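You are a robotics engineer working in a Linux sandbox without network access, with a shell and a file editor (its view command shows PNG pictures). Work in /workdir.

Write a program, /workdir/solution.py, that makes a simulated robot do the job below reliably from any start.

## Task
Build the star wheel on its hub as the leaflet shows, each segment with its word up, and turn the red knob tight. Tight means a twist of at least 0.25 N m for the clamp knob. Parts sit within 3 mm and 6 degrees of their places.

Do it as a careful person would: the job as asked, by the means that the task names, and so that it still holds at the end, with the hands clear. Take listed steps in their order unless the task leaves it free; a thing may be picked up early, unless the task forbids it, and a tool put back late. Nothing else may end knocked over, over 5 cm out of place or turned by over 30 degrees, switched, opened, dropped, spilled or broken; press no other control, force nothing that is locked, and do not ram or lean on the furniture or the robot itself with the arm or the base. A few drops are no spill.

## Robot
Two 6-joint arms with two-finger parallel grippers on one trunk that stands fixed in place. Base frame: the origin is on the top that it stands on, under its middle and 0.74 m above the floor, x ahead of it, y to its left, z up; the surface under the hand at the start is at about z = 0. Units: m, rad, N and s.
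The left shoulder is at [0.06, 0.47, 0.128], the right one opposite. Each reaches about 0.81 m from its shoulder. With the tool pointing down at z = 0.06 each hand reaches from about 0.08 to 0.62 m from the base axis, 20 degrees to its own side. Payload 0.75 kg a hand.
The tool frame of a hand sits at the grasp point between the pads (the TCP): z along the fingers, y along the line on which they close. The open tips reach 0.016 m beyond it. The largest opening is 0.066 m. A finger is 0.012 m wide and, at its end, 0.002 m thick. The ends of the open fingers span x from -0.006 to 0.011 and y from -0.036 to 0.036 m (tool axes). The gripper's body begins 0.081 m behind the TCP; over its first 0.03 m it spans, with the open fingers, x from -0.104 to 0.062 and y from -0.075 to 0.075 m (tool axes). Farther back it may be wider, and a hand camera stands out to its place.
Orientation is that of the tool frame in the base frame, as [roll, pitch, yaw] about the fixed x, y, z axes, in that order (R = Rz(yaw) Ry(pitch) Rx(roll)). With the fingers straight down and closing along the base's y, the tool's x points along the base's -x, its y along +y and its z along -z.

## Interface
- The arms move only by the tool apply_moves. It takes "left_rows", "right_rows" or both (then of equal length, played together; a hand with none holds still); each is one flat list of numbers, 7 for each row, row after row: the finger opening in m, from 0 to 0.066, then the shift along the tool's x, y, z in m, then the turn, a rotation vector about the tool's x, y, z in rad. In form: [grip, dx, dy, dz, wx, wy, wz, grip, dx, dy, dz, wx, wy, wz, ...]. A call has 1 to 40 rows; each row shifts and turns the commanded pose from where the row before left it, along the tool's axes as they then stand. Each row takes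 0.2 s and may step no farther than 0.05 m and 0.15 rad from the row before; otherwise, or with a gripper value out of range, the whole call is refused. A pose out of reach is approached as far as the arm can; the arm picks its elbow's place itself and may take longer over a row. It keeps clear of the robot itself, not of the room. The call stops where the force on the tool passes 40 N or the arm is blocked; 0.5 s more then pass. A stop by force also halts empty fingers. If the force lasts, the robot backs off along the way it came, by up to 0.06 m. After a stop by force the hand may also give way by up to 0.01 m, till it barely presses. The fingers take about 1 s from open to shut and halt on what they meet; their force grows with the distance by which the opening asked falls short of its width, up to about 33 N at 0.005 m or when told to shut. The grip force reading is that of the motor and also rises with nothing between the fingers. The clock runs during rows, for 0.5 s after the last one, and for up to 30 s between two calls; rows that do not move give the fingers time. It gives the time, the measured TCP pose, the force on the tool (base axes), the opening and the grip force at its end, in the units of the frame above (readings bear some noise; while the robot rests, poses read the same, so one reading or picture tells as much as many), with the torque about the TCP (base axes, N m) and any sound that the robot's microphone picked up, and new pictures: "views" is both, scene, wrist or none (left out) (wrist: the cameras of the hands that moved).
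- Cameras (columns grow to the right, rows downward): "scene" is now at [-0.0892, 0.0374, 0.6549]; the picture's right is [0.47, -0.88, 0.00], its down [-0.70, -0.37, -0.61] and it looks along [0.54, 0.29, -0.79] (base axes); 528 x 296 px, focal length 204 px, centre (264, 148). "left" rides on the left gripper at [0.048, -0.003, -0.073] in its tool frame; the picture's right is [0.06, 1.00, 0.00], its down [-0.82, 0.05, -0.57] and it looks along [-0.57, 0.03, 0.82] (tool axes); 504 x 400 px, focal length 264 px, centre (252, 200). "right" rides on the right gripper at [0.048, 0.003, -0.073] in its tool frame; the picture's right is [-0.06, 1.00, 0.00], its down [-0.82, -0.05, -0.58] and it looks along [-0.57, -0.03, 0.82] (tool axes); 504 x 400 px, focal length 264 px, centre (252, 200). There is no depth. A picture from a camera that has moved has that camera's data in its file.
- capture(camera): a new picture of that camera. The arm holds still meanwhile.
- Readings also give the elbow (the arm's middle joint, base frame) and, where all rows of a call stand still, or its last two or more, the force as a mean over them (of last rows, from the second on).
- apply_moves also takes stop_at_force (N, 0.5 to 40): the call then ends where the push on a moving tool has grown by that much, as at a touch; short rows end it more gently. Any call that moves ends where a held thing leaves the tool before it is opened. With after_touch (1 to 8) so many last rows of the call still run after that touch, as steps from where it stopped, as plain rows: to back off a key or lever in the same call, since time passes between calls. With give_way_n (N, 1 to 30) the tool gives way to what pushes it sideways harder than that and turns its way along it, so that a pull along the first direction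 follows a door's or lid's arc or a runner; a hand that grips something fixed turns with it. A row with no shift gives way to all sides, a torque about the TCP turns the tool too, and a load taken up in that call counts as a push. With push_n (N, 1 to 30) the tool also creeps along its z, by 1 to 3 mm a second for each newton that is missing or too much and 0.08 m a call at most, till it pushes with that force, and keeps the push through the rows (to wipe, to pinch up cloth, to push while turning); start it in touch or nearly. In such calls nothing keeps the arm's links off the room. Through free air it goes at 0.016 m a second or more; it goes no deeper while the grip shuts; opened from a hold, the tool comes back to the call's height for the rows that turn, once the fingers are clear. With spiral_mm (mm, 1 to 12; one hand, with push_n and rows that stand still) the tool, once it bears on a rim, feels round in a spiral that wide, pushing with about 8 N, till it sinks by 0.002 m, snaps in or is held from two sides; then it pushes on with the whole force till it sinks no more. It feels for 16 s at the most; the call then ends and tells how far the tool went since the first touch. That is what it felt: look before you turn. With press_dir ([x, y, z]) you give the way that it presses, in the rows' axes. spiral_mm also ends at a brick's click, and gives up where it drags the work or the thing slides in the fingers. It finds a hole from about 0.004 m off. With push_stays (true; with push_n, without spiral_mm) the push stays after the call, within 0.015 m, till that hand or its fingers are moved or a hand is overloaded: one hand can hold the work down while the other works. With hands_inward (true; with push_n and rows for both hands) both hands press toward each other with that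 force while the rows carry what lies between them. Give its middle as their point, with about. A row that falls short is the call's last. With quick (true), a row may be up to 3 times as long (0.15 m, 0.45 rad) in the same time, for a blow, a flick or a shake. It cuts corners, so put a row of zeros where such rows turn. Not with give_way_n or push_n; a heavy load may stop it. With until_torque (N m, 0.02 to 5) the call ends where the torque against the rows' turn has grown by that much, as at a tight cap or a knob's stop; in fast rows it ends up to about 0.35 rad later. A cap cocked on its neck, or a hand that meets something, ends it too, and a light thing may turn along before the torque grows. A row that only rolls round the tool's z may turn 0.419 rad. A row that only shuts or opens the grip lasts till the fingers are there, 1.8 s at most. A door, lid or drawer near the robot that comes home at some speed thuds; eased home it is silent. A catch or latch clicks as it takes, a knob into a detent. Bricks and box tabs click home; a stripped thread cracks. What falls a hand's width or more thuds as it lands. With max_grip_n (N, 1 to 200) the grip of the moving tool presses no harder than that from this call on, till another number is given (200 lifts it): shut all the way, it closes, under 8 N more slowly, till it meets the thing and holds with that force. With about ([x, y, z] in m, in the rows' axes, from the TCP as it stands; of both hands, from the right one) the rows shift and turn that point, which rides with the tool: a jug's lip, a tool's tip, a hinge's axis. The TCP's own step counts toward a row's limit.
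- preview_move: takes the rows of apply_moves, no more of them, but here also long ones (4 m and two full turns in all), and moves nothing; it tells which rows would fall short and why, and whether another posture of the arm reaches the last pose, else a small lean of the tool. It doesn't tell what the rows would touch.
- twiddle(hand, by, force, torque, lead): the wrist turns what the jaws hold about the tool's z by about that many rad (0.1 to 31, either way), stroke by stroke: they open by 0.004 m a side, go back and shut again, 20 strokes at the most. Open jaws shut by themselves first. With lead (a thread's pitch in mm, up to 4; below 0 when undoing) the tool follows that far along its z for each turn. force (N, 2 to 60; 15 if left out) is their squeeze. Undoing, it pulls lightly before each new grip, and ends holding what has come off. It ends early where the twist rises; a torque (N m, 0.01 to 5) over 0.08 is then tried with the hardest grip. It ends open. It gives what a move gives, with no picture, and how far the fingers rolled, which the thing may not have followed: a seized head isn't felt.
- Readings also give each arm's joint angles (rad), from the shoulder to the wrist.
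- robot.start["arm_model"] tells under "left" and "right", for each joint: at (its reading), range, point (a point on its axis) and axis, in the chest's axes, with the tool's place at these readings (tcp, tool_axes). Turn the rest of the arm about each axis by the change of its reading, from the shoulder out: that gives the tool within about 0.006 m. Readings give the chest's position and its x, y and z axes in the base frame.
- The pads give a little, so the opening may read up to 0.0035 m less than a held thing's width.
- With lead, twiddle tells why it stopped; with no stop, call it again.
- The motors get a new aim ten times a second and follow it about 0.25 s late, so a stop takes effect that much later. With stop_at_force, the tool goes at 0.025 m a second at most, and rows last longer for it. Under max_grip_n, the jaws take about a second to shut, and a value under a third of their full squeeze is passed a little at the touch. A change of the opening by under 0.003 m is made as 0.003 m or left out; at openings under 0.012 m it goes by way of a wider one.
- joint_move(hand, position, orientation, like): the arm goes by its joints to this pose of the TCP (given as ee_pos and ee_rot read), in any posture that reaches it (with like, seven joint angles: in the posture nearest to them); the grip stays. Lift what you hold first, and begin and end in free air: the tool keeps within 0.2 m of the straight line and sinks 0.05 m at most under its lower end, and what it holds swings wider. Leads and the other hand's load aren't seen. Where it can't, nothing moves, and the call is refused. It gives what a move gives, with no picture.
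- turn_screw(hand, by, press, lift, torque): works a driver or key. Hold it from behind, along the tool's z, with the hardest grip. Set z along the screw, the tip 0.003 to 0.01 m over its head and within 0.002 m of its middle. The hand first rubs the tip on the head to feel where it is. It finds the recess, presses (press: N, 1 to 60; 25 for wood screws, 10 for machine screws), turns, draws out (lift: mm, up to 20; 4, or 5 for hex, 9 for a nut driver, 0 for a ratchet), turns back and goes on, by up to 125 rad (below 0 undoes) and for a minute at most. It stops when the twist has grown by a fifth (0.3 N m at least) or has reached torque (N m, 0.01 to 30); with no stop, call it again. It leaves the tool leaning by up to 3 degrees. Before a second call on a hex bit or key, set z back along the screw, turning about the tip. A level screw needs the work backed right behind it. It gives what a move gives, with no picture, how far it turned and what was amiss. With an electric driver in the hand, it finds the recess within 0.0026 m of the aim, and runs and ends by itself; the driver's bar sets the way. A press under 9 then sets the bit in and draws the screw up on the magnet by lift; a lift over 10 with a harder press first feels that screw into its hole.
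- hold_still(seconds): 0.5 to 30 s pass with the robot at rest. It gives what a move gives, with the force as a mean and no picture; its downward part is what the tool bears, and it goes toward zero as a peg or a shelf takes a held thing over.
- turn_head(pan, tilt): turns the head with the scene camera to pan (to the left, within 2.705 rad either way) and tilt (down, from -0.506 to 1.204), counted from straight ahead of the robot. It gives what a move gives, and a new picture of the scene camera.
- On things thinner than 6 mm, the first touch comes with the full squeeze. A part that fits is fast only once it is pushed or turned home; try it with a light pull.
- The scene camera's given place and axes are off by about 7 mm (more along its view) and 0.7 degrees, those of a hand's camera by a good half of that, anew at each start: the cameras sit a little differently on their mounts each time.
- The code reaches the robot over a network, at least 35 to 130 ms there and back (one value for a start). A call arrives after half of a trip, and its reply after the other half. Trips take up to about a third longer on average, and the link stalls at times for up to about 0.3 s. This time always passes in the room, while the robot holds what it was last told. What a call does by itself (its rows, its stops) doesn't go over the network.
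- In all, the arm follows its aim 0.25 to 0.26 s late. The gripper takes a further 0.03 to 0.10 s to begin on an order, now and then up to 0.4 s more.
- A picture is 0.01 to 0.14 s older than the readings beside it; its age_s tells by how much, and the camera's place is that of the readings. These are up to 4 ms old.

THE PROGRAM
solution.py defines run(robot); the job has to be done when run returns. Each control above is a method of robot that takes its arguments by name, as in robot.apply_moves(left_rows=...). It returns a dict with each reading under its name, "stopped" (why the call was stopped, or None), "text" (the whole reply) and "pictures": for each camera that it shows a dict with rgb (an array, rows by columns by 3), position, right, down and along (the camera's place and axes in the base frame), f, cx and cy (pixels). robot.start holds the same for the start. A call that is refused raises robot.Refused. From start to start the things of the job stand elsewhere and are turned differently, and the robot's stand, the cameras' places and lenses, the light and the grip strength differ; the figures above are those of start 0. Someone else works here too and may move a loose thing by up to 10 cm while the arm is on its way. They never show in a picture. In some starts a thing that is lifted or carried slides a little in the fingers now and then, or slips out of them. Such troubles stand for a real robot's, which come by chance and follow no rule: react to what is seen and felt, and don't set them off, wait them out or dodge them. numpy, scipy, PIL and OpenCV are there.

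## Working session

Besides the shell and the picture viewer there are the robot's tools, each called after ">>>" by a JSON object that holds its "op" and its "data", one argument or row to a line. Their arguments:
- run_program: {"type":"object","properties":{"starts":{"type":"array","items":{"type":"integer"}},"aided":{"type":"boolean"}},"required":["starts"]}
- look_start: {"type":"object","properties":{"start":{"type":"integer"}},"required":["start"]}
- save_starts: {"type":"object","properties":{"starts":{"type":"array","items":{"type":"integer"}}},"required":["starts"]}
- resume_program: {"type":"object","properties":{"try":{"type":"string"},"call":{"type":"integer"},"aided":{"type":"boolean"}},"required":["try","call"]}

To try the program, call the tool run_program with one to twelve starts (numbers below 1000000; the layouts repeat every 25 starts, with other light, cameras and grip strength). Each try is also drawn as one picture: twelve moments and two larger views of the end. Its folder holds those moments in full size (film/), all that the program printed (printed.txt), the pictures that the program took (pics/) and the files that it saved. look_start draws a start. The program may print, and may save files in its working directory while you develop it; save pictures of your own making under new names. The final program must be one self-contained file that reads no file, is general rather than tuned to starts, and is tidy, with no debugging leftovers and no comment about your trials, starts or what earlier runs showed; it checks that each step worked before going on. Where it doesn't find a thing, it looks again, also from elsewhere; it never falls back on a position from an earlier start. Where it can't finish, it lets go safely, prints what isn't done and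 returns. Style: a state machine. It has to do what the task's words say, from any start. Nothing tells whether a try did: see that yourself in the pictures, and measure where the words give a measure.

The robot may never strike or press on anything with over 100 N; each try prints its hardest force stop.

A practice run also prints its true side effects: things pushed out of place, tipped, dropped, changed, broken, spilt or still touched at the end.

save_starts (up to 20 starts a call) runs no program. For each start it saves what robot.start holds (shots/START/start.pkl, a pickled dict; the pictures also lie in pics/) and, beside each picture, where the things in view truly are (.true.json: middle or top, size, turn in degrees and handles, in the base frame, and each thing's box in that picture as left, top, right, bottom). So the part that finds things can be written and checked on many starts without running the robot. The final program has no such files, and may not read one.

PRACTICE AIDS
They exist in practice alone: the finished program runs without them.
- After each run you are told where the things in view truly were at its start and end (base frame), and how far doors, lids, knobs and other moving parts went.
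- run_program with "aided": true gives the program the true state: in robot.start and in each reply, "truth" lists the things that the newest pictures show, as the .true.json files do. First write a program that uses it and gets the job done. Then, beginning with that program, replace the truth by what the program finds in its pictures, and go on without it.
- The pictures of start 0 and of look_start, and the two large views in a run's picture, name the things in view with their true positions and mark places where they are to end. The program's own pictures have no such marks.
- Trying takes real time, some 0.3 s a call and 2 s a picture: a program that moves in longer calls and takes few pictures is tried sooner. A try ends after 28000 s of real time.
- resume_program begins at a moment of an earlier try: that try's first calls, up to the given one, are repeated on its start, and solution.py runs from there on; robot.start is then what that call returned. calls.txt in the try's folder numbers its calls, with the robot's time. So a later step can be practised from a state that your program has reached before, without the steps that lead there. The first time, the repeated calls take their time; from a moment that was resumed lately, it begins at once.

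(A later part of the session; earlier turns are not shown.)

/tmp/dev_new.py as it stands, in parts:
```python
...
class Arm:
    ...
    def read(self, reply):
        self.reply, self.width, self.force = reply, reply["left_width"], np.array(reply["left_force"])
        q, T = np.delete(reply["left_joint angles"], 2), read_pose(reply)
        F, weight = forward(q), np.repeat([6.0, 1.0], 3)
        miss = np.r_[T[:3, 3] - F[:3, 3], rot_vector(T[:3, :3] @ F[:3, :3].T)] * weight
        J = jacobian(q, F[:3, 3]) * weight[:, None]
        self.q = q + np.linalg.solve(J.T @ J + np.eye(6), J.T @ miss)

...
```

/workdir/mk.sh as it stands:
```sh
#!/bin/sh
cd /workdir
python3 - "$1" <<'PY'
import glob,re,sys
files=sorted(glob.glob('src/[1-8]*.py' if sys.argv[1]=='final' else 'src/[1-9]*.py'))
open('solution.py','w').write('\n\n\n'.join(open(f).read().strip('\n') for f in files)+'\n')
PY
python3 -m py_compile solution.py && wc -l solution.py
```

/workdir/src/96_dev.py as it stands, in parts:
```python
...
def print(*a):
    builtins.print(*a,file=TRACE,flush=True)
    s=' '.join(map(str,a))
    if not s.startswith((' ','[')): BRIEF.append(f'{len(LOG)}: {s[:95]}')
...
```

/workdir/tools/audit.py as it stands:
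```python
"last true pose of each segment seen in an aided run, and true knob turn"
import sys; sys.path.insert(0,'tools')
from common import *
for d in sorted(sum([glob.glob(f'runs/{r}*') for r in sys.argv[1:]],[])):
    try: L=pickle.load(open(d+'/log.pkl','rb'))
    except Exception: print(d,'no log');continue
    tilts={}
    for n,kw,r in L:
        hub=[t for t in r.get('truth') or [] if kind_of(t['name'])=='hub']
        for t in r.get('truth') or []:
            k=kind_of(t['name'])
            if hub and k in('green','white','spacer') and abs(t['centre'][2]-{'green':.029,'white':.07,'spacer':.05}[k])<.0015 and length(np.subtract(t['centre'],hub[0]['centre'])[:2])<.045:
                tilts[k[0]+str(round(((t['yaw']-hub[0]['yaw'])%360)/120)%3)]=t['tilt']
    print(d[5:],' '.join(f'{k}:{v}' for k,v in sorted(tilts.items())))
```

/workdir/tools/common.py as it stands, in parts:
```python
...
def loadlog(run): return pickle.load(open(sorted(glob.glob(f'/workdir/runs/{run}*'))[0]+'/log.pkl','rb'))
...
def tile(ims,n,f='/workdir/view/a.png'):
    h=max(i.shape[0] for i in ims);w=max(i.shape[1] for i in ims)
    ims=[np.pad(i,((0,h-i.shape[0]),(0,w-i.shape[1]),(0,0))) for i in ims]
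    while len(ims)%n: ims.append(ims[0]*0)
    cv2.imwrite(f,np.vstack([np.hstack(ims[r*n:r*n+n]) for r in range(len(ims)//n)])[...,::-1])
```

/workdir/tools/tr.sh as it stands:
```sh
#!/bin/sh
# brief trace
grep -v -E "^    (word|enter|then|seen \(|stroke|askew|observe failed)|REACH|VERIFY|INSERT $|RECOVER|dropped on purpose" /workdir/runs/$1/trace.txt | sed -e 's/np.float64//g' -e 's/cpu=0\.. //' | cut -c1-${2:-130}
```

>>> {"op": "run_program", "data": {
  "starts": [5004,5009,5000,5003,5005,5007,5008,5010,5012,5016,5017,5019],
  "aided": true
}}

```text
start 5004: the program ran to its end; ended at 869 s after 601 calls; force stops 0; side effects: none; picture: runs/034_start5004/film.png
truly, at the start (base frame, m): star wheel hub middle [0.139, 0.335, 0.046], turned -53.0 degrees; green star segment middle [0.308, 0.481, 0.007], turned -98.0 degrees; spacer block middle [0.318, 0.01, 0.014], turned 102.0 degrees; white star segment middle [0.214, -0.045, 0.006], turned -54.0 degrees; green star segment middle [0.468, 0.311, 0.007], turned -33.0 degrees; spacer block middle [0.319, 0.342, 0.014], turned 18.0 degrees; white star segment middle [0.363, 0.157, 0.006], turned -95.0 degrees; green star segment middle [0.519, 0.509, 0.007], turned 85.0 degrees; spacer block middle [0.343, 0.269, 0.014], turned 174.0 degrees; white star segment middle [0.46, -0.026, 0.006], turned -39.0 degrees; clamp knob middle [0.488, 0.183, 0.018], turned -148.0 degrees; solenoid coil middle [0.396, -0.268, 0.015], turned -90.0 degrees; valve island leaflet middle [0.666, -0.452, 0.133], turned -90.0 degrees; blue valve middle [0.292, -0.268, 0.013], turned -90.0 degrees; fittings block middle [0.432, -0.698, 0.01], turned -90.0 degrees; solenoid coil middle [0.396, -0.208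, 0.015], turned -90.0 degrees
truly, at the end (base frame, m): star wheel hub middle [0.229, 0.239, 0.046], turned -36.0 degrees; green star segment middle [0.27, 0.235, 0.029], turned 84.0 degrees; white star segment middle [0.27, 0.235, 0.07], turned 85.0 degrees; green star segment middle [0.205, 0.205, 0.029], turned -36.0 degrees; white star segment middle [0.205, 0.206, 0.07], turned -36.0 degrees; green star segment middle [0.212, 0.276, 0.029], turned -155.0 degrees; white star segment middle [0.212, 0.276, 0.07], turned -155.0 degrees; clamp knob middle [0.229, 0.239, 0.094], turned -144.0 degrees; solenoid coil middle [0.396, -0.268, 0.015], turned -90.0 degrees; valve island leaflet middle [0.666, -0.452, 0.133], turned -90.0 degrees; blue valve middle [0.292, -0.268, 0.013], turned -90.0 degrees; fittings block middle [0.432, -0.698, 0.01], turned -90.0 degrees; solenoid coil middle [0.396, -0.208, 0.015], turned -90.0 degrees; red valve middle [0.292, -0.208, 0.013], turned -90.0 degrees; solenoid coil middle [0.396, -0.148, 0.015], turned -90.0 degrees; green valve middle [0.292, -0.148, 0.013], turned -90.0 degrees
602: The star wheel is built and its knob is tight (0.40 N m). {'unsettled': 5, 'nofit': 1, 'empty': 0}

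start 5009: the program ran to its end; ended at 837 s after 631 calls; force stops 0; side effects: none; picture: runs/034_start5009/film.png
truly, at the start (base frame, m): star wheel hub middle [0.356, 0.163, 0.046], turned -81.0 degrees; green star segment middle [0.127, 0.251, 0.007], turned -110.0 degrees; spacer block middle [0.195, 0.068, 0.014], turned -153.0 degrees; white star segment middle [0.295, 0.018, 0.006], turned -93.0 degrees; green star segment middle [0.368, 0.398, 0.007], turned -99.0 degrees; spacer block middle [0.207, 0.438, 0.014], turned 121.0 degrees; white star segment middle [0.383, 0.022, 0.006], turned -93.0 degrees; green star segment middle [0.499, 0.468, 0.007], turned -74.0 degrees; spacer block middle [0.482, 0.299, 0.014], turned 23.0 degrees; white star segment middle [0.493, 0.038, 0.006], turned -61.0 degrees; clamp knob middle [0.496, 0.191, 0.018], turned -135.0 degrees; solenoid coil middle [0.396, -0.268, 0.015], turned -90.0 degrees; valve island leaflet middle [0.666, -0.452, 0.133], turned -90.0 degrees; fittings block middle [0.432, -0.698, 0.01], turned -90.0 degrees; blue valve middle [0.292, -0.268, 0.013], turned -90.0 degrees; pressure gauge middle [0.46, -0.733, 0.039], turned -90.0 degrees
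truly, at the end (base frame, m): star wheel hub middle [0.356, 0.164, 0.046], turned -75.0 degrees; white star segment middle [0.316, 0.153, 0.07], turned -75.0 degrees; green star segment middle [0.366, 0.204, 0.029], turned 165.0 degrees; white star segment middle [0.366, 0.203, 0.07], turned 165.0 degrees; green star segment middle [0.316, 0.153, 0.029], turned -75.0 degrees; white star segment middle [0.385, 0.135, 0.07], turned 45.0 degrees; clamp knob middle [0.356, 0.164, 0.094], turned 177.0 degrees; solenoid coil middle [0.396, -0.268, 0.015], turned -90.0 degrees; valve island leaflet middle [0.666, -0.452, 0.133], turned -90.0 degrees; fittings block middle [0.432, -0.698, 0.01], turned -90.0 degrees; blue valve middle [0.292, -0.268, 0.013], turned -90.0 degrees; pressure gauge middle [0.46, -0.733, 0.039], turned -90.0 degrees; solenoid coil middle [0.396, -0.208, 0.015], turned -90.0 degrees; red valve middle [0.292, -0.208, 0.013], turned -90.0 degrees; solenoid coil middle [0.396, -0.148, 0.015], turned -90.0 degrees; green valve middle [0.292, -0.148, 0.013], turned -90.0 degrees
216: INSERT: a move ended early: stopped in row 7 (left hand): the held thing left the tool; the com
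632: The star wheel is built and its knob is tight (0.41 N m). {'unsettled': 8, 'nofit': 1, 'empty': 0}

start 5000: the program ran to its end; ended at 755 s after 578 calls; force stops 0; side effects: none; picture: runs/034_start5000/film.png
truly, at the start (base frame, m): star wheel hub middle [0.367, 0.235, 0.046], turned -53.0 degrees; green star segment middle [0.2, 0.386, 0.007], turned -172.0 degrees; spacer block middle [0.27, 0.095, 0.014], turned 113.0 degrees; white star segment middle [0.241, -0.02, 0.006], turned 11.0 degrees; green star segment middle [0.329, 0.411, 0.007], turned -95.0 degrees; spacer block middle [0.491, 0.273, 0.014], turned 17.0 degrees; white star segment middle [0.379, -0.009, 0.006], turned 100.0 degrees; green star segment middle [0.449, 0.434, 0.007], turned 112.0 degrees; spacer block middle [0.234, 0.19, 0.014], turned -166.0 degrees; white star segment middle [0.503, 0.03, 0.006], turned -89.0 degrees; clamp knob middle [0.498, 0.147, 0.018], turned 88.0 degrees; solenoid coil middle [0.396, -0.268, 0.015], turned -90.0 degrees; valve island leaflet middle [0.666, -0.452, 0.133], turned -90.0 degrees; blue valve middle [0.292, -0.268, 0.013], turned -90.0 degrees; fittings block middle [0.432, -0.698, 0.01], turned -90.0 degrees; pressure gauge middle [0.46, -0.733, 0.039], turned -90.0 degrees
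truly, at the end (base frame, m): star wheel hub middle [0.367, 0.234, 0.046], turned -47.0 degrees; white star segment middle [0.406, 0.222, 0.07], turned 73.0 degrees; green star segment middle [0.337, 0.206, 0.029], turned -47.0 degrees; white star segment middle [0.358, 0.273, 0.07], turned -167.0 degrees; white star segment middle [0.337, 0.206, 0.07], turned -47.0 degrees; clamp knob middle [0.367, 0.234, 0.094], turned 85.0 degrees; solenoid coil middle [0.396, -0.268, 0.015], turned -90.0 degrees; valve island leaflet middle [0.666, -0.452, 0.133], turned -90.0 degrees; blue valve middle [0.292, -0.268, 0.013], turned -90.0 degrees; fittings block middle [0.432, -0.698, 0.01], turned -90.0 degrees; pressure gauge middle [0.46, -0.733, 0.039], turned -90.0 degrees; solenoid coil middle [0.396, -0.208, 0.015], turned -90.0 degrees; red valve middle [0.292, -0.208, 0.013], turned -90.0 degrees; solenoid coil middle [0.396, -0.148, 0.015], turned -90.0 degrees; green valve middle [0.292, -0.148, 0.013], turned -90.0 degrees
579: The star wheel is built and its knob is tight (0.43 N m). {'unsettled': 3, 'nofit': 0, 'empty': 0}

start 5003: the program ran to its end; ended at 799 s after 598 calls; force stops 0; side effects: none; picture: runs/034_start5003/film.png
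truly, at the start (base frame, m): star wheel hub middle [0.349, 0.173, 0.046], turned 113.0 degrees; green star segment middle [0.264, 0.49, 0.007], turned 79.0 degrees; spacer block middle [0.186, 0.198, 0.014], turned -28.0 degrees; white star segment middle [0.195, 0.087, 0.006], turned 170.0 degrees; green star segment middle [0.384, 0.427, 0.007], turned 88.0 degrees; spacer block middle [0.277, 0.296, 0.014], turned 12.0 degrees; white star segment middle [0.354, -0.001, 0.006], turned -86.0 degrees; green star segment middle [0.505, 0.432, 0.007], turned 109.0 degrees; spacer block middle [0.427, 0.306, 0.014], turned 163.0 degrees; white star segment middle [0.484, -0.029, 0.006], turned -99.0 degrees; clamp knob middle [0.525, 0.227, 0.018], turned 93.0 degrees; green valve middle [0.292, -0.147, 0.013], turned -90.0 degrees; solenoid coil middle [0.396, -0.147, 0.015], turned -90.0 degrees; red valve middle [0.292, -0.207, 0.013], turned -90.0 degrees; solenoid coil middle [0.396, -0.207, 0.015], turned -90.0 degrees; blue valve middle [0.292, -0.267, 0.013], turned -90.0 degrees
truly, at the end (base frame, m): star wheel hub middle [0.349, 0.173, 0.046], turned 117.0 degrees; green star segment middle [0.347, 0.132, 0.029], turned -3.0 degrees; white star segment middle [0.314, 0.195, 0.07], turned -123.0 degrees; green star segment middle [0.314, 0.195, 0.029], turned -123.0 degrees; white star segment middle [0.346, 0.132, 0.07], turned -3.0 degrees; white star segment middle [0.385, 0.191, 0.07], turned 117.0 degrees; clamp knob middle [0.349, 0.173, 0.094], turned 69.0 degrees; blue valve middle [0.292, -0.267, 0.013], turned -90.0 degrees; solenoid coil middle [0.396, -0.267, 0.015], turned -90.0 degrees; red valve middle [0.292, -0.207, 0.013], turned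 -90.0 degrees; fittings block middle [0.432, -0.697, 0.01], turned -90.0 degrees; solenoid coil middle [0.396, -0.207, 0.015], turned -90.0 degrees; valve island leaflet middle [0.666, -0.452, 0.133], turned -90.0 degrees; green valve middle [0.292, -0.147, 0.013], turned -90.0 degrees; solenoid coil middle [0.396, -0.147, 0.015], turned -90.0 degrees
599: The star wheel is built and its knob is tight (0.42 N m). {'unsettled': 7, 'nofit': 0, 'empty': 0}

start 5005: the program ran to its end; ended at 813 s after 575 calls; force stops 0; side effects: none; picture: runs/034_start5005/film.png
truly, at the start (base frame, m): star wheel hub middle [0.305, 0.245, 0.046], turned -98.0 degrees; green star segment middle [0.227, 0.48, 0.007], turned -172.0 degrees; spacer block middle [0.187, 0.26, 0.014], turned 119.0 degrees; white star segment middle [0.263, 0.084, 0.006], turned 85.0 degrees; green star segment middle [0.384, 0.397, 0.007], turned -94.0 degrees; spacer block middle [0.276, 0.361, 0.014], turned -99.0 degrees; white star segment middle [0.358, -0.015, 0.006], turned -84.0 degrees; green star segment middle [0.488, 0.491, 0.007], turned 106.0 degrees; spacer block middle [0.466, 0.121, 0.014], turned -41.0 degrees; white star segment middle [0.475, 0.0, 0.006], turned -89.0 degrees; clamp knob middle [0.513, 0.25, 0.018], turned 100.0 degrees; solenoid coil middle [0.396, -0.268, 0.015], turned -90.0 degrees; valve island leaflet middle [0.666, -0.452, 0.133], turned -90.0 degrees; blue valve middle [0.292, -0.268, 0.013], turned -90.0 degrees; fittings block middle [0.432, -0.698, 0.01], turned -90.0 degrees; pressure gauge middle [0.46, -0.733, 0.039], turned -90.0 degrees
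truly, at the end (base frame, m): star wheel hub middle [0.304, 0.246, 0.046], turned -94.0 degrees; green star segment middle [0.322, 0.209, 0.029], turned 26.0 degrees; white star segment middle [0.327, 0.28, 0.07], turned 146.0 degrees; green star segment middle [0.264, 0.249, 0.029], turned -94.0 degrees; white star segment middle [0.264, 0.249, 0.07], turned -94.0 degrees; white star segment middle [0.322, 0.209, 0.07], turned 26.0 degrees; clamp knob middle [0.304, 0.246, 0.094], turned 100.0 degrees; solenoid coil middle [0.396, -0.268, 0.015], turned -90.0 degrees; valve island leaflet middle [0.666, -0.452, 0.133], turned -90.0 degrees; blue valve middle [0.292, -0.268, 0.013], turned -90.0 degrees; fittings block middle [0.432, -0.698, 0.01], turned -90.0 degrees; pressure gauge middle [0.46, -0.733, 0.039], turned -90.0 degrees; solenoid coil middle [0.396, -0.208, 0.015], turned -90.0 degrees; red valve middle [0.292, -0.208, 0.013], turned -90.0 degrees; solenoid coil middle [0.396, -0.148, 0.015], turned -90.0 degrees; green valve middle [0.292, -0.148, 0.013], turned -90.0 degrees
370: The white segment is no longer where it was.
576: The star wheel is built and its knob is tight (0.40 N m). {'unsettled': 4, 'nofit': 2, 'empty': 0}

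start 5007: the program ran to its end; ended at 805 s after 645 calls; force stops 0; side effects: none; picture: runs/034_start5007/film.png
truly, at the start (base frame, m): star wheel hub middle [0.373, 0.199, 0.046], turned -82.0 degrees; green star segment middle [0.205, 0.388, 0.007], turned 164.0 degrees; spacer block middle [0.219, 0.208, 0.014], turned 139.0 degrees; white star segment middle [0.158, -0.005, 0.006], turned 155.0 degrees; green star segment middle [0.356, 0.359, 0.007], turned -107.0 degrees; spacer block middle [0.146, 0.121, 0.014], turned -95.0 degrees; white star segment middle [0.326, 0.036, 0.006], turned -86.0 degrees; green star segment middle [0.491, 0.497, 0.007], turned 103.0 degrees; spacer block middle [0.492, 0.159, 0.014], turned -140.0 degrees; white star segment middle [0.447, 0.038, 0.006], turned -113.0 degrees; clamp knob middle [0.486, 0.38, 0.018], turned 178.0 degrees; solenoid coil middle [0.396, -0.268, 0.015], turned -90.0 degrees; valve island leaflet middle [0.666, -0.452, 0.133], turned -90.0 degrees; blue valve middle [0.292, -0.268, 0.013], turned -90.0 degrees; fittings block middle [0.432, -0.698, 0.01], turned -90.0 degrees; pressure gauge middle [0.46, -0.733, 0.039], turned -90.0 degrees
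truly, at the end (base frame, m): star wheel hub middle [0.373, 0.197, 0.046], turned -80.0 degrees; white star segment middle [0.387, 0.236, 0.07], turned 161.0 degrees; green star segment middle [0.333, 0.19, 0.029], turned -80.0 degrees; white star segment middle [0.333, 0.19, 0.07], turned -81.0 degrees; white star segment middle [0.4, 0.165, 0.07], turned 40.0 degrees; clamp knob middle [0.373, 0.197, 0.094], turned 111.0 degrees; solenoid coil middle [0.396, -0.268, 0.015], turned -90.0 degrees; valve island leaflet middle [0.666, -0.452, 0.133], turned -90.0 degrees; blue valve middle [0.292, -0.268, 0.013], turned -90.0 degrees; fittings block middle [0.432, -0.698, 0.01], turned -90.0 degrees; pressure gauge middle [0.46, -0.733, 0.039], turned -90.0 degrees; solenoid coil middle [0.396, -0.208, 0.015], turned -90.0 degrees; red valve middle [0.292, -0.208, 0.013], turned -90.0 degrees; solenoid coil middle [0.396, -0.148, 0.015], turned -90.0 degrees; green valve middle [0.292, -0.148, 0.013], turned -90.0 degrees
122: The green segment is no longer where it was.
646: The star wheel is built and its knob is tight (0.45 N m). {'unsettled': 13, 'reenter-white': 1, 'nofit': 2, 'empty': 0}

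start 5008: the program ran to its end; ended at 814 s after 605 calls; force stops 0; side effects: none; picture: runs/034_start5008/film.png
truly, at the start (base frame, m): star wheel hub middle [0.377, 0.222, 0.046], turned -90.0 degrees; green star segment middle [0.241, 0.486, 0.007], turned -60.0 degrees; spacer block middle [0.263, 0.301, 0.014], turned -102.0 degrees; white star segment middle [0.192, 0.049, 0.006], turned 124.0 degrees; green star segment middle [0.173, 0.332, 0.007], turned -97.0 degrees; spacer block middle [0.243, 0.187, 0.014], turned -125.0 degrees; white star segment middle [0.33, 0.0, 0.006], turned -91.0 degrees; green star segment middle [0.405, 0.466, 0.007], turned 5.0 degrees; spacer block middle [0.427, 0.329, 0.014], turned 55.0 degrees; white star segment middle [0.463, -0.029, 0.006], turned -103.0 degrees; clamp knob middle [0.484, 0.204, 0.018], turned -71.0 degrees; solenoid coil middle [0.396, -0.268, 0.015], turned -90.0 degrees; valve island leaflet middle [0.666, -0.452, 0.133], turned -90.0 degrees; blue valve middle [0.292, -0.268, 0.013], turned -90.0 degrees; fittings block middle [0.432, -0.698, 0.01], turned -90.0 degrees; pressure gauge middle [0.46, -0.733, 0.039], turned -90.0 degrees
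truly, at the end (base frame, m): star wheel hub middle [0.376, 0.224, 0.046], turned -88.0 degrees; white star segment middle [0.395, 0.26, 0.07], turned 152.0 degrees; green star segment middle [0.398, 0.189, 0.029], turned 32.0 degrees; white star segment middle [0.336, 0.222, 0.07], turned -88.0 degrees; green star segment middle [0.336, 0.222, 0.029], turned -87.0 degrees; white star segment middle [0.398, 0.189, 0.07], turned 33.0 degrees; clamp knob middle [0.376, 0.224, 0.094], turned -75.0 degrees; solenoid coil middle [0.396, -0.268, 0.015], turned -90.0 degrees; valve island leaflet middle [0.666, -0.452, 0.133], turned -90.0 degrees; blue valve middle [0.292, -0.268, 0.013], turned -90.0 degrees; fittings block middle [0.432, -0.698, 0.01], turned -90.0 degrees; pressure gauge middle [0.46, -0.733, 0.039], turned -90.0 degrees; solenoid coil middle [0.396, -0.208, 0.015], turned -90.0 degrees; red valve middle [0.292, -0.208, 0.013], turned -90.0 degrees; solenoid coil middle [0.396, -0.148, 0.015], turned -90.0 degrees; green valve middle [0.292, -0.148, 0.013], turned -90.0 degrees
232: INSERT: a move ended early: stopped in row 14 (left hand): the held thing left the tool; the co
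606: The star wheel is built and its knob is tight (0.43 N m). {'unsettled': 11, 'stop': 1, 'nofit': 0, 'empty': 0}

start 5010: the program ran to its end; ended at 840 s after 592 calls; force stops 0; side effects: none; picture: runs/034_start5010/film.png
truly, at the start (base frame, m): star wheel hub middle [0.337, 0.251, 0.046], turned -72.0 degrees; green star segment middle [0.22, 0.467, 0.007], turned -112.0 degrees; spacer block middle [0.145, 0.239, 0.014], turned -153.0 degrees; white star segment middle [0.155, 0.059, 0.006], turned -3.0 degrees; green star segment middle [0.418, 0.383, 0.007], turned 174.0 degrees; spacer block middle [0.172, 0.336, 0.014], turned 132.0 degrees; white star segment middle [0.308, 0.022, 0.006], turned -71.0 degrees; green star segment middle [0.499, 0.512, 0.007], turned 16.0 degrees; spacer block middle [0.489, 0.291, 0.014], turned -112.0 degrees; white star segment middle [0.454, -0.01, 0.006], turned -70.0 degrees; clamp knob middle [0.462, 0.195, 0.018], turned -78.0 degrees; solenoid coil middle [0.396, -0.268, 0.015], turned -90.0 degrees; valve island leaflet middle [0.666, -0.452, 0.133], turned -90.0 degrees; blue valve middle [0.292, -0.268, 0.013], turned -90.0 degrees; fittings block middle [0.432, -0.698, 0.01], turned -90.0 degrees; pressure gauge middle [0.46, -0.733, 0.039], turned -90.0 degrees
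truly, at the end (base frame, m): star wheel hub middle [0.335, 0.253, 0.046], turned -67.0 degrees; white star segment middle [0.298, 0.237, 0.07], turned -67.0 degrees; white star segment middle [0.34, 0.294, 0.07], turned 173.0 degrees; green star segment middle [0.297, 0.238, 0.029], turned -67.0 degrees; white star segment middle [0.367, 0.229, 0.07], turned 53.0 degrees; clamp knob middle [0.335, 0.253, 0.094], turned -115.0 degrees; solenoid coil middle [0.396, -0.268, 0.015], turned -90.0 degrees; valve island leaflet middle [0.666, -0.452, 0.133], turned -90.0 degrees; blue valve middle [0.292, -0.268, 0.013], turned -90.0 degrees; fittings block middle [0.432, -0.698, 0.01], turned -90.0 degrees; pressure gauge middle [0.46, -0.733, 0.039], turned -90.0 degrees; solenoid coil middle [0.396, -0.208, 0.015], turned -90.0 degrees; red valve middle [0.292, -0.208, 0.013], turned -90.0 degrees; solenoid coil middle [0.396, -0.148, 0.015], turned -90.0 degrees; green valve middle [0.292, -0.148, 0.013], turned -90.0 degrees
593: The star wheel is built and its knob is tight (0.40 N m). {'unsettled': 3, 'nofit': 1, 'empty': 0}

start 5012: the program ran to its end; ended at 800 s after 604 calls; force stops 0; side effects: none; picture: runs/034_start5012/film.png
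truly, at the start (base frame, m): star wheel hub middle [0.402, 0.174, 0.046], turned 21.0 degrees; green star segment middle [0.216, 0.472, 0.007], turned -70.0 degrees; spacer block middle [0.22, 0.241, 0.014], turned 64.0 degrees; white star segment middle [0.238, -0.006, 0.006], turned -66.0 degrees; green star segment middle [0.365, 0.478, 0.007], turned -118.0 degrees; spacer block middle [0.272, 0.136, 0.014], turned -59.0 degrees; white star segment middle [0.369, -0.033, 0.006], turned -98.0 degrees; green star segment middle [0.499, 0.463, 0.007], turned -84.0 degrees; spacer block middle [0.3, 0.338, 0.014], turned -174.0 degrees; white star segment middle [0.517, 0.002, 0.006], turned 92.0 degrees; clamp knob middle [0.442, 0.327, 0.018], turned -72.0 degrees; solenoid coil middle [0.396, -0.268, 0.015], turned -90.0 degrees; valve island leaflet middle [0.666, -0.452, 0.133], turned -90.0 degrees; blue valve middle [0.292, -0.268, 0.013], turned -90.0 degrees; fittings block middle [0.432, -0.698, 0.01], turned -90.0 degrees; pressure gauge middle [0.46, -0.733, 0.039], turned -90.0 degrees
truly, at the end (base frame, m): star wheel hub middle [0.4, 0.175, 0.046], turned 24.0 degrees; green star segment middle [0.417, 0.138, 0.029], turned 24.0 degrees; white star segment middle [0.36, 0.179, 0.07], turned -96.0 degrees; white star segment middle [0.417, 0.138, 0.07], turned 24.0 degrees; green star segment middle [0.359, 0.18, 0.029], turned -96.0 degrees; white star segment middle [0.424, 0.208, 0.07], turned 144.0 degrees; clamp knob middle [0.4, 0.175, 0.094], turned -82.0 degrees; solenoid coil middle [0.396, -0.268, 0.015], turned -90.0 degrees; valve island leaflet middle [0.666, -0.452, 0.133], turned -90.0 degrees; blue valve middle [0.292, -0.268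, 0.013], turned -90.0 degrees; fittings block middle [0.432, -0.698, 0.01], turned -90.0 degrees; pressure gauge middle [0.46, -0.733, 0.039], turned -90.0 degrees; solenoid coil middle [0.396, -0.208, 0.015], turned -90.0 degrees; red valve middle [0.292, -0.208, 0.013], turned -90.0 degrees; solenoid coil middle [0.396, -0.148, 0.015], turned -90.0 degrees; green valve middle [0.292, -0.148, 0.013], turned -90.0 degrees
605: The star wheel is built and its knob is tight (0.40 N m). {'unsettled': 6, 'nofit': 0, 'empty': 0}

start 5016: the program ran to its end; ended at 755 s after 563 calls; force stops 0; side effects: none; picture: runs/034_start5016/film.png
truly, at the start (base frame, m): star wheel hub middle [0.315, 0.173, 0.046], turned -72.0 degrees; green star segment middle [0.225, 0.426, 0.007], turned 129.0 degrees; spacer block middle [0.509, 0.195, 0.014], turned -112.0 degrees; white star segment middle [0.261, 0.009, 0.006], turned -140.0 degrees; green star segment middle [0.371, 0.396, 0.007], turned -103.0 degrees; spacer block middle [0.424, 0.284, 0.014], turned 13.0 degrees; white star segment middle [0.392, 0.015, 0.006], turned -93.0 degrees; green star segment middle [0.489, 0.401, 0.007], turned -115.0 degrees; spacer block middle [0.195, 0.299, 0.014], turned 5.0 degrees; white star segment middle [0.507, 0.071, 0.006], turned -87.0 degrees; clamp knob middle [0.174, 0.148, 0.018], turned 6.0 degrees; solenoid coil middle [0.396, -0.268, 0.015], turned -90.0 degrees; valve island leaflet middle [0.666, -0.452, 0.133], turned -90.0 degrees; blue valve middle [0.292, -0.268, 0.013], turned -90.0 degrees; fittings block middle [0.432, -0.698, 0.01], turned -90.0 degrees; pressure gauge middle [0.46, -0.733, 0.039], turned -90.0 degrees
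truly, at the end (base frame, m): star wheel hub middle [0.315, 0.176, 0.046], turned -70.0 degrees; white star segment middle [0.277, 0.162, 0.07], turned -70.0 degrees; green star segment middle [0.276, 0.163, 0.029], turned -71.0 degrees; white star segment middle [0.322, 0.216, 0.07], turned 170.0 degrees; white star segment middle [0.346, 0.15, 0.07], turned 49.0 degrees; clamp knob middle [0.315, 0.176, 0.094], turned 1.0 degrees; solenoid coil middle [0.396, -0.268, 0.015], turned -90.0 degrees; valve island leaflet middle [0.666, -0.452, 0.133], turned -90.0 degrees; blue valve middle [0.292, -0.268, 0.013], turned -90.0 degrees; fittings block middle [0.432, -0.698, 0.01], turned -90.0 degrees; pressure gauge middle [0.46, -0.733, 0.039], turned -90.0 degrees; solenoid coil middle [0.396, -0.208, 0.015], turned -90.0 degrees; red valve middle [0.292, -0.208, 0.013], turned -90.0 degrees; solenoid coil middle [0.396, -0.148, 0.015], turned -90.0 degrees; green valve middle [0.292, -0.148, 0.013], turned -90.0 degrees
564: The star wheel is built and its knob is tight (0.43 N m). {'unsettled': 4, 'nofit': 0, 'empty': 0}

start 5017: the program ran to its end; ended at 734 s after 543 calls; force stops 0; side effects: none; picture: runs/034_start5017/film.png
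truly, at the start (base frame, m): star wheel hub middle [0.389, 0.198, 0.046], turned -81.0 degrees; green star segment middle [0.282, 0.483, 0.007], turned 92.0 degrees; spacer block middle [0.274, 0.275, 0.014], turned 65.0 degrees; white star segment middle [0.246, 0.085, 0.006], turned 83.0 degrees; green star segment middle [0.379, 0.379, 0.007], turned 93.0 degrees; spacer block middle [0.129, 0.233, 0.014], turned -58.0 degrees; white star segment middle [0.354, 0.005, 0.006], turned -106.0 degrees; green star segment middle [0.499, 0.373, 0.007], turned -109.0 degrees; spacer block middle [0.26, 0.374, 0.014], turned 10.0 degrees; white star segment middle [0.507, -0.02, 0.006], turned -104.0 degrees; clamp knob middle [0.506, 0.215, 0.018], turned -53.0 degrees; solenoid coil middle [0.396, -0.268, 0.015], turned -90.0 degrees; valve island leaflet middle [0.666, -0.452, 0.133], turned -90.0 degrees; blue valve middle [0.292, -0.268, 0.013], turned -90.0 degrees; fittings block middle [0.432, -0.698, 0.01], turned -90.0 degrees; pressure gauge middle [0.46, -0.733, 0.039], turned -90.0 degrees
truly, at the end (base frame, m): star wheel hub middle [0.388, 0.198, 0.046], turned -77.0 degrees; white star segment middle [0.401, 0.237, 0.07], turned 162.0 degrees; green star segment middle [0.4, 0.238, 0.029], turned 163.0 degrees; white star segment middle [0.348, 0.189, 0.07], turned -77.0 degrees; green star segment middle [0.348, 0.189, 0.029], turned -78.0 degrees; white star segment middle [0.417, 0.168, 0.07], turned 43.0 degrees; clamp knob middle [0.388, 0.198, 0.094], turned -65.0 degrees; solenoid coil middle [0.396, -0.268, 0.015], turned -90.0 degrees; valve island leaflet middle [0.666, -0.452, 0.133], turned -90.0 degrees; blue valve middle [0.292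, -0.268, 0.013], turned -90.0 degrees; fittings block middle [0.432, -0.698, 0.01], turned -90.0 degrees; pressure gauge middle [0.46, -0.733, 0.039], turned -90.0 degrees; solenoid coil middle [0.396, -0.208, 0.015], turned -90.0 degrees; red valve middle [0.292, -0.208, 0.013], turned -90.0 degrees; solenoid coil middle [0.396, -0.148, 0.015], turned -90.0 degrees; green valve middle [0.292, -0.148, 0.013], turned -90.0 degrees
544: The star wheel is built and its knob is tight (0.41 N m). {'unsettled': 2, 'nofit': 0, 'empty': 0}

start 5019: the program ran to its end; ended at 795 s after 596 calls; force stops 0; side effects: none; picture: runs/034_start5019/film.png
truly, at the start (base frame, m): star wheel hub middle [0.377, 0.222, 0.046], turned -90.0 degrees; green star segment middle [0.209, 0.396, 0.007], turned 1.0 degrees; spacer block middle [0.169, 0.156, 0.014], turned 98.0 degrees; white star segment middle [0.144, 0.03, 0.006], turned -103.0 degrees; green star segment middle [0.376, 0.397, 0.007], turned -104.0 degrees; spacer block middle [0.252, 0.129, 0.014], turned 71.0 degrees; white star segment middle [0.31, -0.011, 0.006], turned -69.0 degrees; green star segment middle [0.475, 0.408, 0.007], turned -89.0 degrees; spacer block middle [0.482, 0.283, 0.014], turned 172.0 degrees; white star segment middle [0.442, 0.021, 0.006], turned -97.0 degrees; clamp knob middle [0.474, 0.154, 0.018], turned 3.0 degrees; solenoid coil middle [0.396, -0.268, 0.015], turned -90.0 degrees; valve island leaflet middle [0.666, -0.452, 0.133], turned -90.0 degrees; blue valve middle [0.292, -0.268, 0.013], turned -90.0 degrees; fittings block middle [0.432, -0.698, 0.01], turned -90.0 degrees; pressure gauge middle [0.46, -0.733, 0.039], turned -90.0 degrees
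truly, at the end (base frame, m): star wheel hub middle [0.376, 0.222, 0.046], turned -86.0 degrees; green star segment middle [0.399, 0.188, 0.029], turned 34.0 degrees; white star segment middle [0.335, 0.219, 0.07], turned -86.0 degrees; green star segment middle [0.335, 0.219, 0.029], turned -86.0 degrees; white star segment middle [0.399, 0.188, 0.07], turned 33.0 degrees; white star segment middle [0.393, 0.259, 0.07], turned 154.0 degrees; clamp knob middle [0.376, 0.222, 0.094], turned -15.0 degrees; solenoid coil middle [0.396, -0.268, 0.015], turned -90.0 degrees; valve island leaflet middle [0.666, -0.452, 0.133], turned -90.0 degrees; blue valve middle [0.292, -0.268, 0.013], turned -90.0 degrees; fittings block middle [0.432, -0.698, 0.01], turned -90.0 degrees; pressure gauge middle [0.46, -0.733, 0.039], turned -90.0 degrees; solenoid coil middle [0.396, -0.208, 0.015], turned -90.0 degrees; red valve middle [0.292, -0.208, 0.013], turned -90.0 degrees; solenoid coil middle [0.396, -0.148, 0.015], turned -90.0 degrees; green valve middle [0.292, -0.148, 0.013], turned -90.0 degrees
33: The green segment is no longer where it was.
597: The star wheel is built and its knob is tight (0.40 N m). {'unsettled': 3, 'nofit': 2, 'empty': 0}
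```

```bash
cd /workdir && python3 tools/audit.py 034 | cut -c1-200; for d in runs/034_*; do echo -n "${d#runs/034_start}: free "; grep -B100 -m1 SCREW $d/trace.txt | grep "twist" | awk '{printf "%s ",$2}'; echo -n " | tight "; sed -n '/SCREW/,/TIGHTEN/p' $d/trace.txt | grep twist | awk '{printf "%s ",$2}'; sed -n '/SCREW/,/TIGHTEN/p' $d/trace.txt | grep twist | tail -1 | cut -d'[' -f2; done
```

```text
034_start5000 g0:0 g1:0 g2:0 s0:0 s1:0 s2:0 w0:0 w1:0 w2:0
034_start5003 g0:0 g1:0 g2:0 s0:0 s1:0 s2:0 w0:0 w1:0 w2:0
034_start5004 g0:0 g1:0 g2:0 s0:0 s1:0 s2:0 w0:0 w1:0 w2:0
034_start5005 g0:0 g1:0 g2:0 s0:0 s1:0 s2:0 w0:0 w1:0 w2:0
034_start5007 g0:0 g1:0 g2:0 s0:0 s1:0 s2:0 w0:0 w1:0 w2:0
034_start5008 g0:0 g1:0 g2:0 s0:180 s1:0 w0:0 w1:0 w2:0
034_start5009 g0:0 g1:0 g2:0 s0:0 s1:0 s2:0 w0:0 w1:0 w2:0
034_start5010 g0:0 g1:0 g2:0 s0:0 s1:0 s2:0 w0:0 w1:0 w2:0
034_start5012 g0:0 g1:0 g2:0 s0:0 s1:0 s2:0 w0:0 w1:0 w2:0
034_start5016 g0:0 g1:0 g2:0 s0:0 s1:0 s2:0 w0:0 w1:0 w2:0
034_start5017 g0:0 g1:0 g2:0 s0:0 s1:0 s2:0 w0:0 w1:0 w2:0
034_start5019 g0:0 g1:0 g2:0 s0:0 s1:0 s2:0 w0:0 w1:0 w2:0
5000: free 0.08 0.05 0.09 0.06 0.07 0.02 0.03  | tight 0.22 0.5 -0.8  0.4 22.8]
5003: free 0.08 0.07 0.08 0.02 0.06 0.06 0.09  | tight 0.48 -0.3  0.7 22.2]
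5004: free 0.11 0.05 0.08 0.08 0.07 0.1 0.07  | tight 0.38 0.45 0.48 -0.2  1.  29.9]
5005: free 0.08 0.08 0.08 0.1 0.08 0.03 0.1  | tight 0.33 0.4 0.49 -1.4  0.3 22. ]
5007: free 0.13 0.09 0.13 0.12 0.11 0.12 0.13  | tight 0.39 0.44 0.46 0.5 0.57  2.2  1.4 26.5]
5008: free 0.11 0.11 0.1 0.1 0.09 0.11 0.08  | tight 0.42 0.53 -2.3  0.4 27.1]
5009: free 0.08 0.08 0.11 0.09 0.06 0.09 0.06  | tight 0.44 0.41 0.45 0.49 -3.7  2.9 25.1]
5010: free 0.08 0.12 0.03 0.08 0.09 0.06 0.08  | tight 0.41 0.43 0.48  0.7 -1.2 24. ]
5012: free 0.13 0.13 0.1 0.08 0.11 0.09 0.09  | tight 0.41 0.35 0.5 -0.6  1.8 25.5]
5016: free 0.06 0.08 0.04 0.04 0.0 -0.0 0.01  | tight 0.27 0.42 0.47  0.4 -3.2 24.8]
5017: free 0.05 0.05 0.03 0.02 0.02 -0.0 0.04  | tight 0.4 0.44  0.1 -2.  21.1]
5019: free 0.09 0.1 0.1 0.09 0.1 0.1 0.1  | tight 0.3 0.42 0.49 0.5  0.6 -1.3 25.4]
```

View /workdir/runs/034_start5004/film.png

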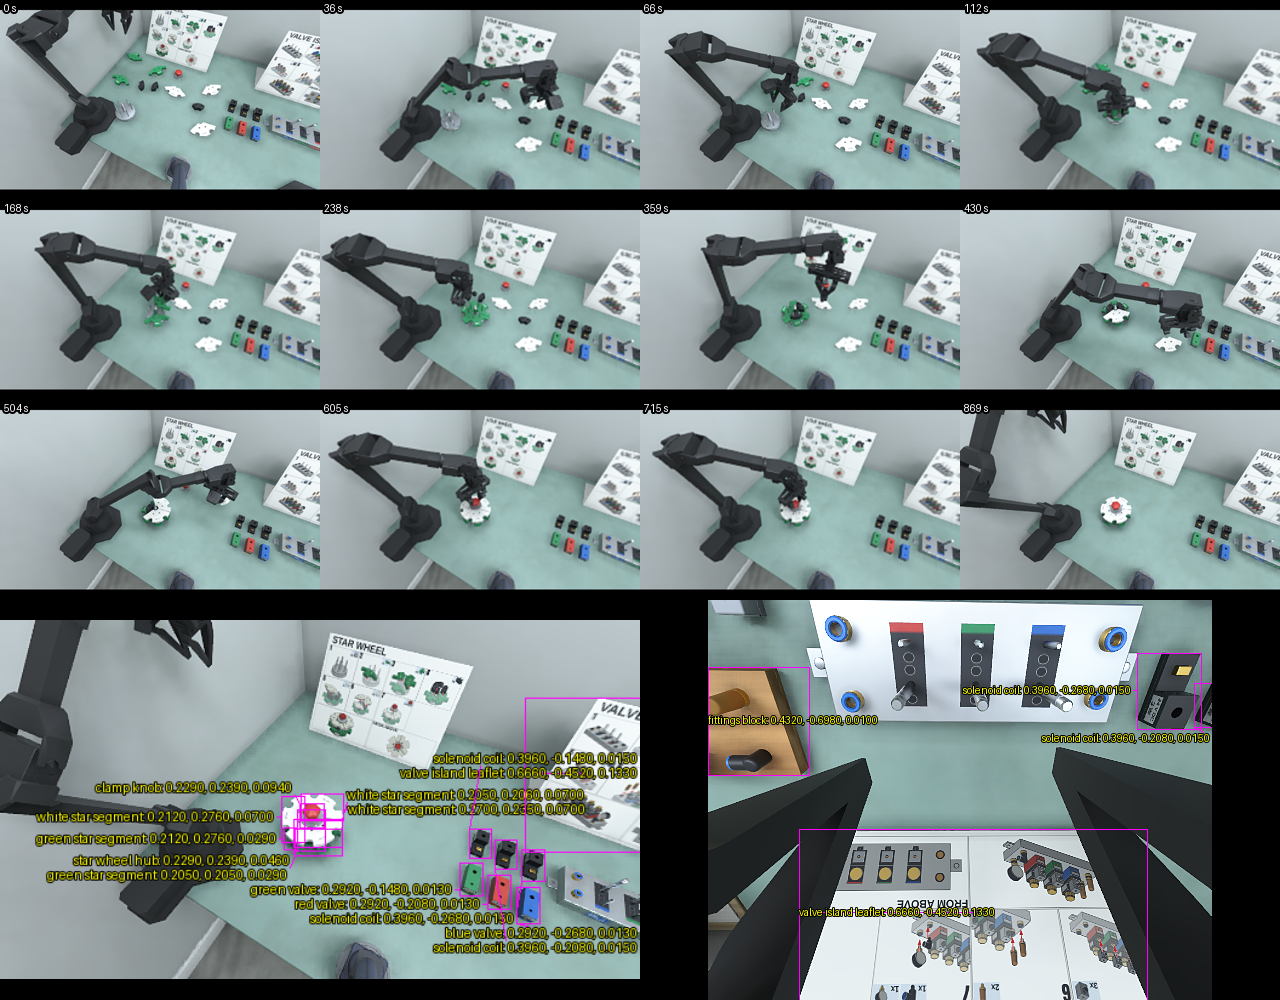

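```bash
cd /workdir && tools/tr.sh 034_start5008 | sed -n '/GRASP spacer/,/GRASP white/p' | cut -c1-170; cat tools/audit.py; python3 - <<'EOF'
exec(open('tools/common.py').read())
L=loadlog('034_start5008')
for i,(n,kw,r) in enumerate(L):
    if n=='capture' and 190<i<345:
        print(i,kw['camera'][0],[(np.round(t['centre'],3).tolist(),t['tilt']) for t in r['truth'] if 'spacer' in t['name']])
EOF
```

```text
[142] t=185 GRASP spacer askew None cost 0.00 fetch False w 0.0264 slide [  0.   1.   1.  -4.   5. -53.]
    health unsettled 159
    seen spacer ((0.03700438923144065), 1)
[186] t=234 GRASP spacer askew None cost 0.00 fetch False w 0.0264 slide [  0.   1.   1.   8.   5. -37.]
    health unsettled 202
    seen spacer ((0.03615274384124279), 2)
[226] t=276 GRASP spacer askew None cost 0.00 fetch False w 0.0264 slide [ 0. -1.  1. -3.  6. 50.]
INSERT: a move ended early: stopped in row 14 (left hand): the held thing left the tool; the commanded pose is now the measured on
[237] t=291 SEARCH K W W H W s
[239] t=296 cpu=1.0 INSPECT K W W H W S
[248] t=310 GRASP spacer askew None cost 0.75 fetch False w 0.0276 slide [-0. -1.  0.  5.  1. 33.]
    health unsettled 265
    health stop 290
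    seen spacer ((0.036130818396064426), 0)
[307] t=368 GRASP white askew None cost 0.00 fetch False w 0.0512 slide [-1.  0. -0.  1. -1. -8.]
"last true pose of each segment seen in an aided run, and true knob turn"
import sys; sys.path.insert(0,'tools')
from common import *
for d in sorted(sum([glob.glob(f'runs/{r}*') for r in sys.argv[1:]],[])):
    try: L=pickle.load(open(d+'/log.pkl','rb'))
    except Exception: print(d,'no log');continue
    tilts={}
    for n,kw,r in L:
        hub=[t for t in r.get('truth') or [] if kind_of(t['name'])=='hub']
        for t in r.get('truth') or []:
            k=kind_of(t['name'])
            if hub and k in('green','white','spacer') and abs(t['centre'][2]-{'green':.029,'white':.07,'spacer':.05}[k])<.0015 and length(np.subtract(t['centre'],hub[0]['centre'])[:2])<.045:
                tilts[k[0]+str(round(((t['yaw']-hub[0]['yaw'])%360)/120)%3)]=t['tilt']
    print(d[5:],' '.join(f'{k}:{v}' for k,v in sorted(tilts.items())))
191 l [([0.347, 0.222, 0.05], 0), ([0.243, 0.187, 0.014], 0), ([0.31, 0.323, 0.189], 1)]
194 l [([0.347, 0.222, 0.05], 0), ([0.243, 0.187, 0.014], 0), ([0.393, 0.196, 0.101], 0)]
212 l [([0.347, 0.222, 0.05], 0), ([0.243, 0.187, 0.014], 0), ([0.393, 0.196, 0.086], 0)]
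218 l [([0.346, 0.223, 0.05], 0), ([0.243, 0.187, 0.014], 0), ([0.392, 0.197, 0.05], 0)]
220 l [([0.346, 0.223, 0.05], 0), ([0.243, 0.187, 0.014], 0), ([0.392, 0.197, 0.05], 0)]
221 s [([0.346, 0.223, 0.05], 0), ([0.243, 0.187, 0.014], 0), ([0.392, 0.197, 0.05], 0)]
224 l [([0.346, 0.223, 0.05], 0), ([0.243, 0.187, 0.014], 0)]
230 l [([0.346, 0.223, 0.05], 0), ([0.241, 0.188, 0.059], 0)]
238 s [([0.346, 0.223, 0.05], 0), ([0.389, 0.123, 0.014], 180), ([0.392, 0.197, 0.05], 0)]
240 l [([0.346, 0.223, 0.05], 0), ([0.389, 0.123, 0.014], 180), ([0.392, 0.197, 0.05], 0)]
242 l [([0.346, 0.223, 0.05], 0), ([0.389, 0.123, 0.014], 180), ([0.392, 0.197, 0.05], 0)]
243 s [([0.346, 0.223, 0.05], 0), ([0.389, 0.123, 0.014], 180), ([0.392, 0.197, 0.05], 0)]
246 l [([0.346, 0.223, 0.05], 0), ([0.389, 0.123, 0.014], 180), ([0.392, 0.197, 0.05], 0)]
252 l [([0.346, 0.223, 0.05], 0), ([0.388, 0.122, 0.056], 180), ([0.392, 0.197, 0.05], 0)]
254 l [([0.346, 0.223, 0.05], 0), ([0.366, 0.115, 0.096], 179), ([0.392, 0.197, 0.05], 0)]
257 l [([0.346, 0.223, 0.05], 0), ([0.393, 0.248, 0.103], 179), ([0.392, 0.197, 0.05], 0)]
277 l [([0.347, 0.223, 0.05], 0), ([0.392, 0.249, 0.084], 179), ([0.392, 0.197, 0.05], 0)]
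281 l [([0.347, 0.223, 0.05], 0), ([0.393, 0.25, 0.065], 180), ([0.392, 0.197, 0.05], 0)]
286 l [([0.346, 0.223, 0.05], 0), ([0.392, 0.25, 0.065], 179), ([0.392, 0.197, 0.05], 0)]
291 l [([0.346, 0.223, 0.05], 0), ([0.392, 0.25, 0.065], 179), ([0.392, 0.197, 0.05], 0)]
298 l [([0.346, 0.222, 0.05], 0), ([0.391, 0.249, 0.05], 180), ([0.392, 0.196, 0.05], 0)]
300 l [([0.346, 0.222, 0.05], 0), ([0.391, 0.249, 0.05], 180), ([0.392, 0.196, 0.05], 0)]
301 s []
304 l []
310 l []
312 l [([0.346, 0.222, 0.05], 0), ([0.391, 0.249, 0.05], 180), ([0.392, 0.196, 0.05], 0)]
315 l [([0.346, 0.222, 0.05], 0), ([0.392, 0.196, 0.05], 0)]
328 l [([0.346, 0.222, 0.05], 0), ([0.392, 0.196, 0.05], 0)]
333 l [([0.346, 0.222, 0.05], 0), ([0.392, 0.196, 0.05], 0)]
335 l []
336 s [([0.346, 0.222, 0.05], 0), ([0.391, 0.249, 0.05], 180), ([0.392, 0.196, 0.05], 0)]
339 l [([0.346, 0.222, 0.05], 0), ([0.391, 0.249, 0.05], 180), ([0.392, 0.196, 0.05], 0)]
344 l [([0.346, 0.222, 0.05], 0), ([0.391, 0.249, 0.05], 180), ([0.392, 0.196, 0.05], 0)]
```

```bash
cd /workdir && python3 - <<'EOF'
exec(open('tools/common.py').read())
L=loadlog('034_start5008')
ims=[L[i][2]['pictures']['left']['rgb'] for i in (224,246,252,230,286,300)]
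ims=[(255*(im/255.)**0.55).astype(np.uint8) for im in ims]
tile(ims,3)
for t in L[246][2]['truth']:
    if 'spacer' in t['name']: print(t)
EOF
```

```text
{'name': 'spacer block', 'centre': [0.346, 0.223, 0.05], 'size': [0.062, 0.031, 0.028], 'yaw': -89.0, 'tilt': 0, 'foot_top_z': [0.036, 0.064]}
{'name': 'spacer block', 'centre': [0.389, 0.123, 0.014], 'size': [0.062, 0.031, 0.028], 'yaw': -31.0, 'tilt': 180, 'foot_top_z': [0.0, 0.028]}
{'name': 'spacer block', 'centre': [0.392, 0.197, 0.05], 'size': [0.062, 0.031, 0.028], 'yaw': 30.0, 'tilt': 0, 'foot_top_z': [0.036, 0.064]}
```

View /workdir/view/a.png

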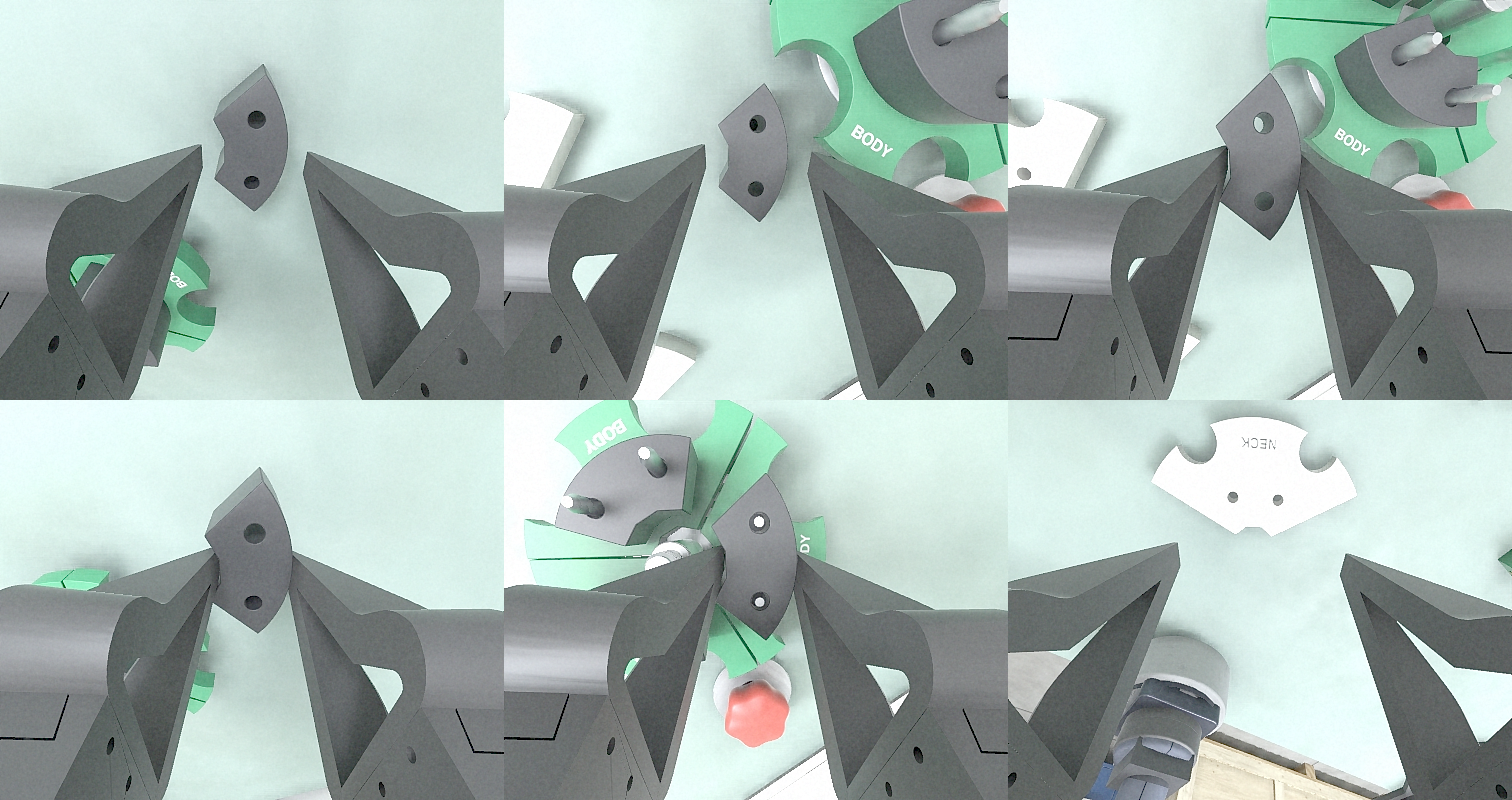

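```bash
cd /workdir && ./mk.sh final && cp solution.py final_v2.py && rm -rf src_v7 && cp -r src src_v7 && grep -c "pickle\|open(" solution.py
```

```text
2401 solution.py
0
```

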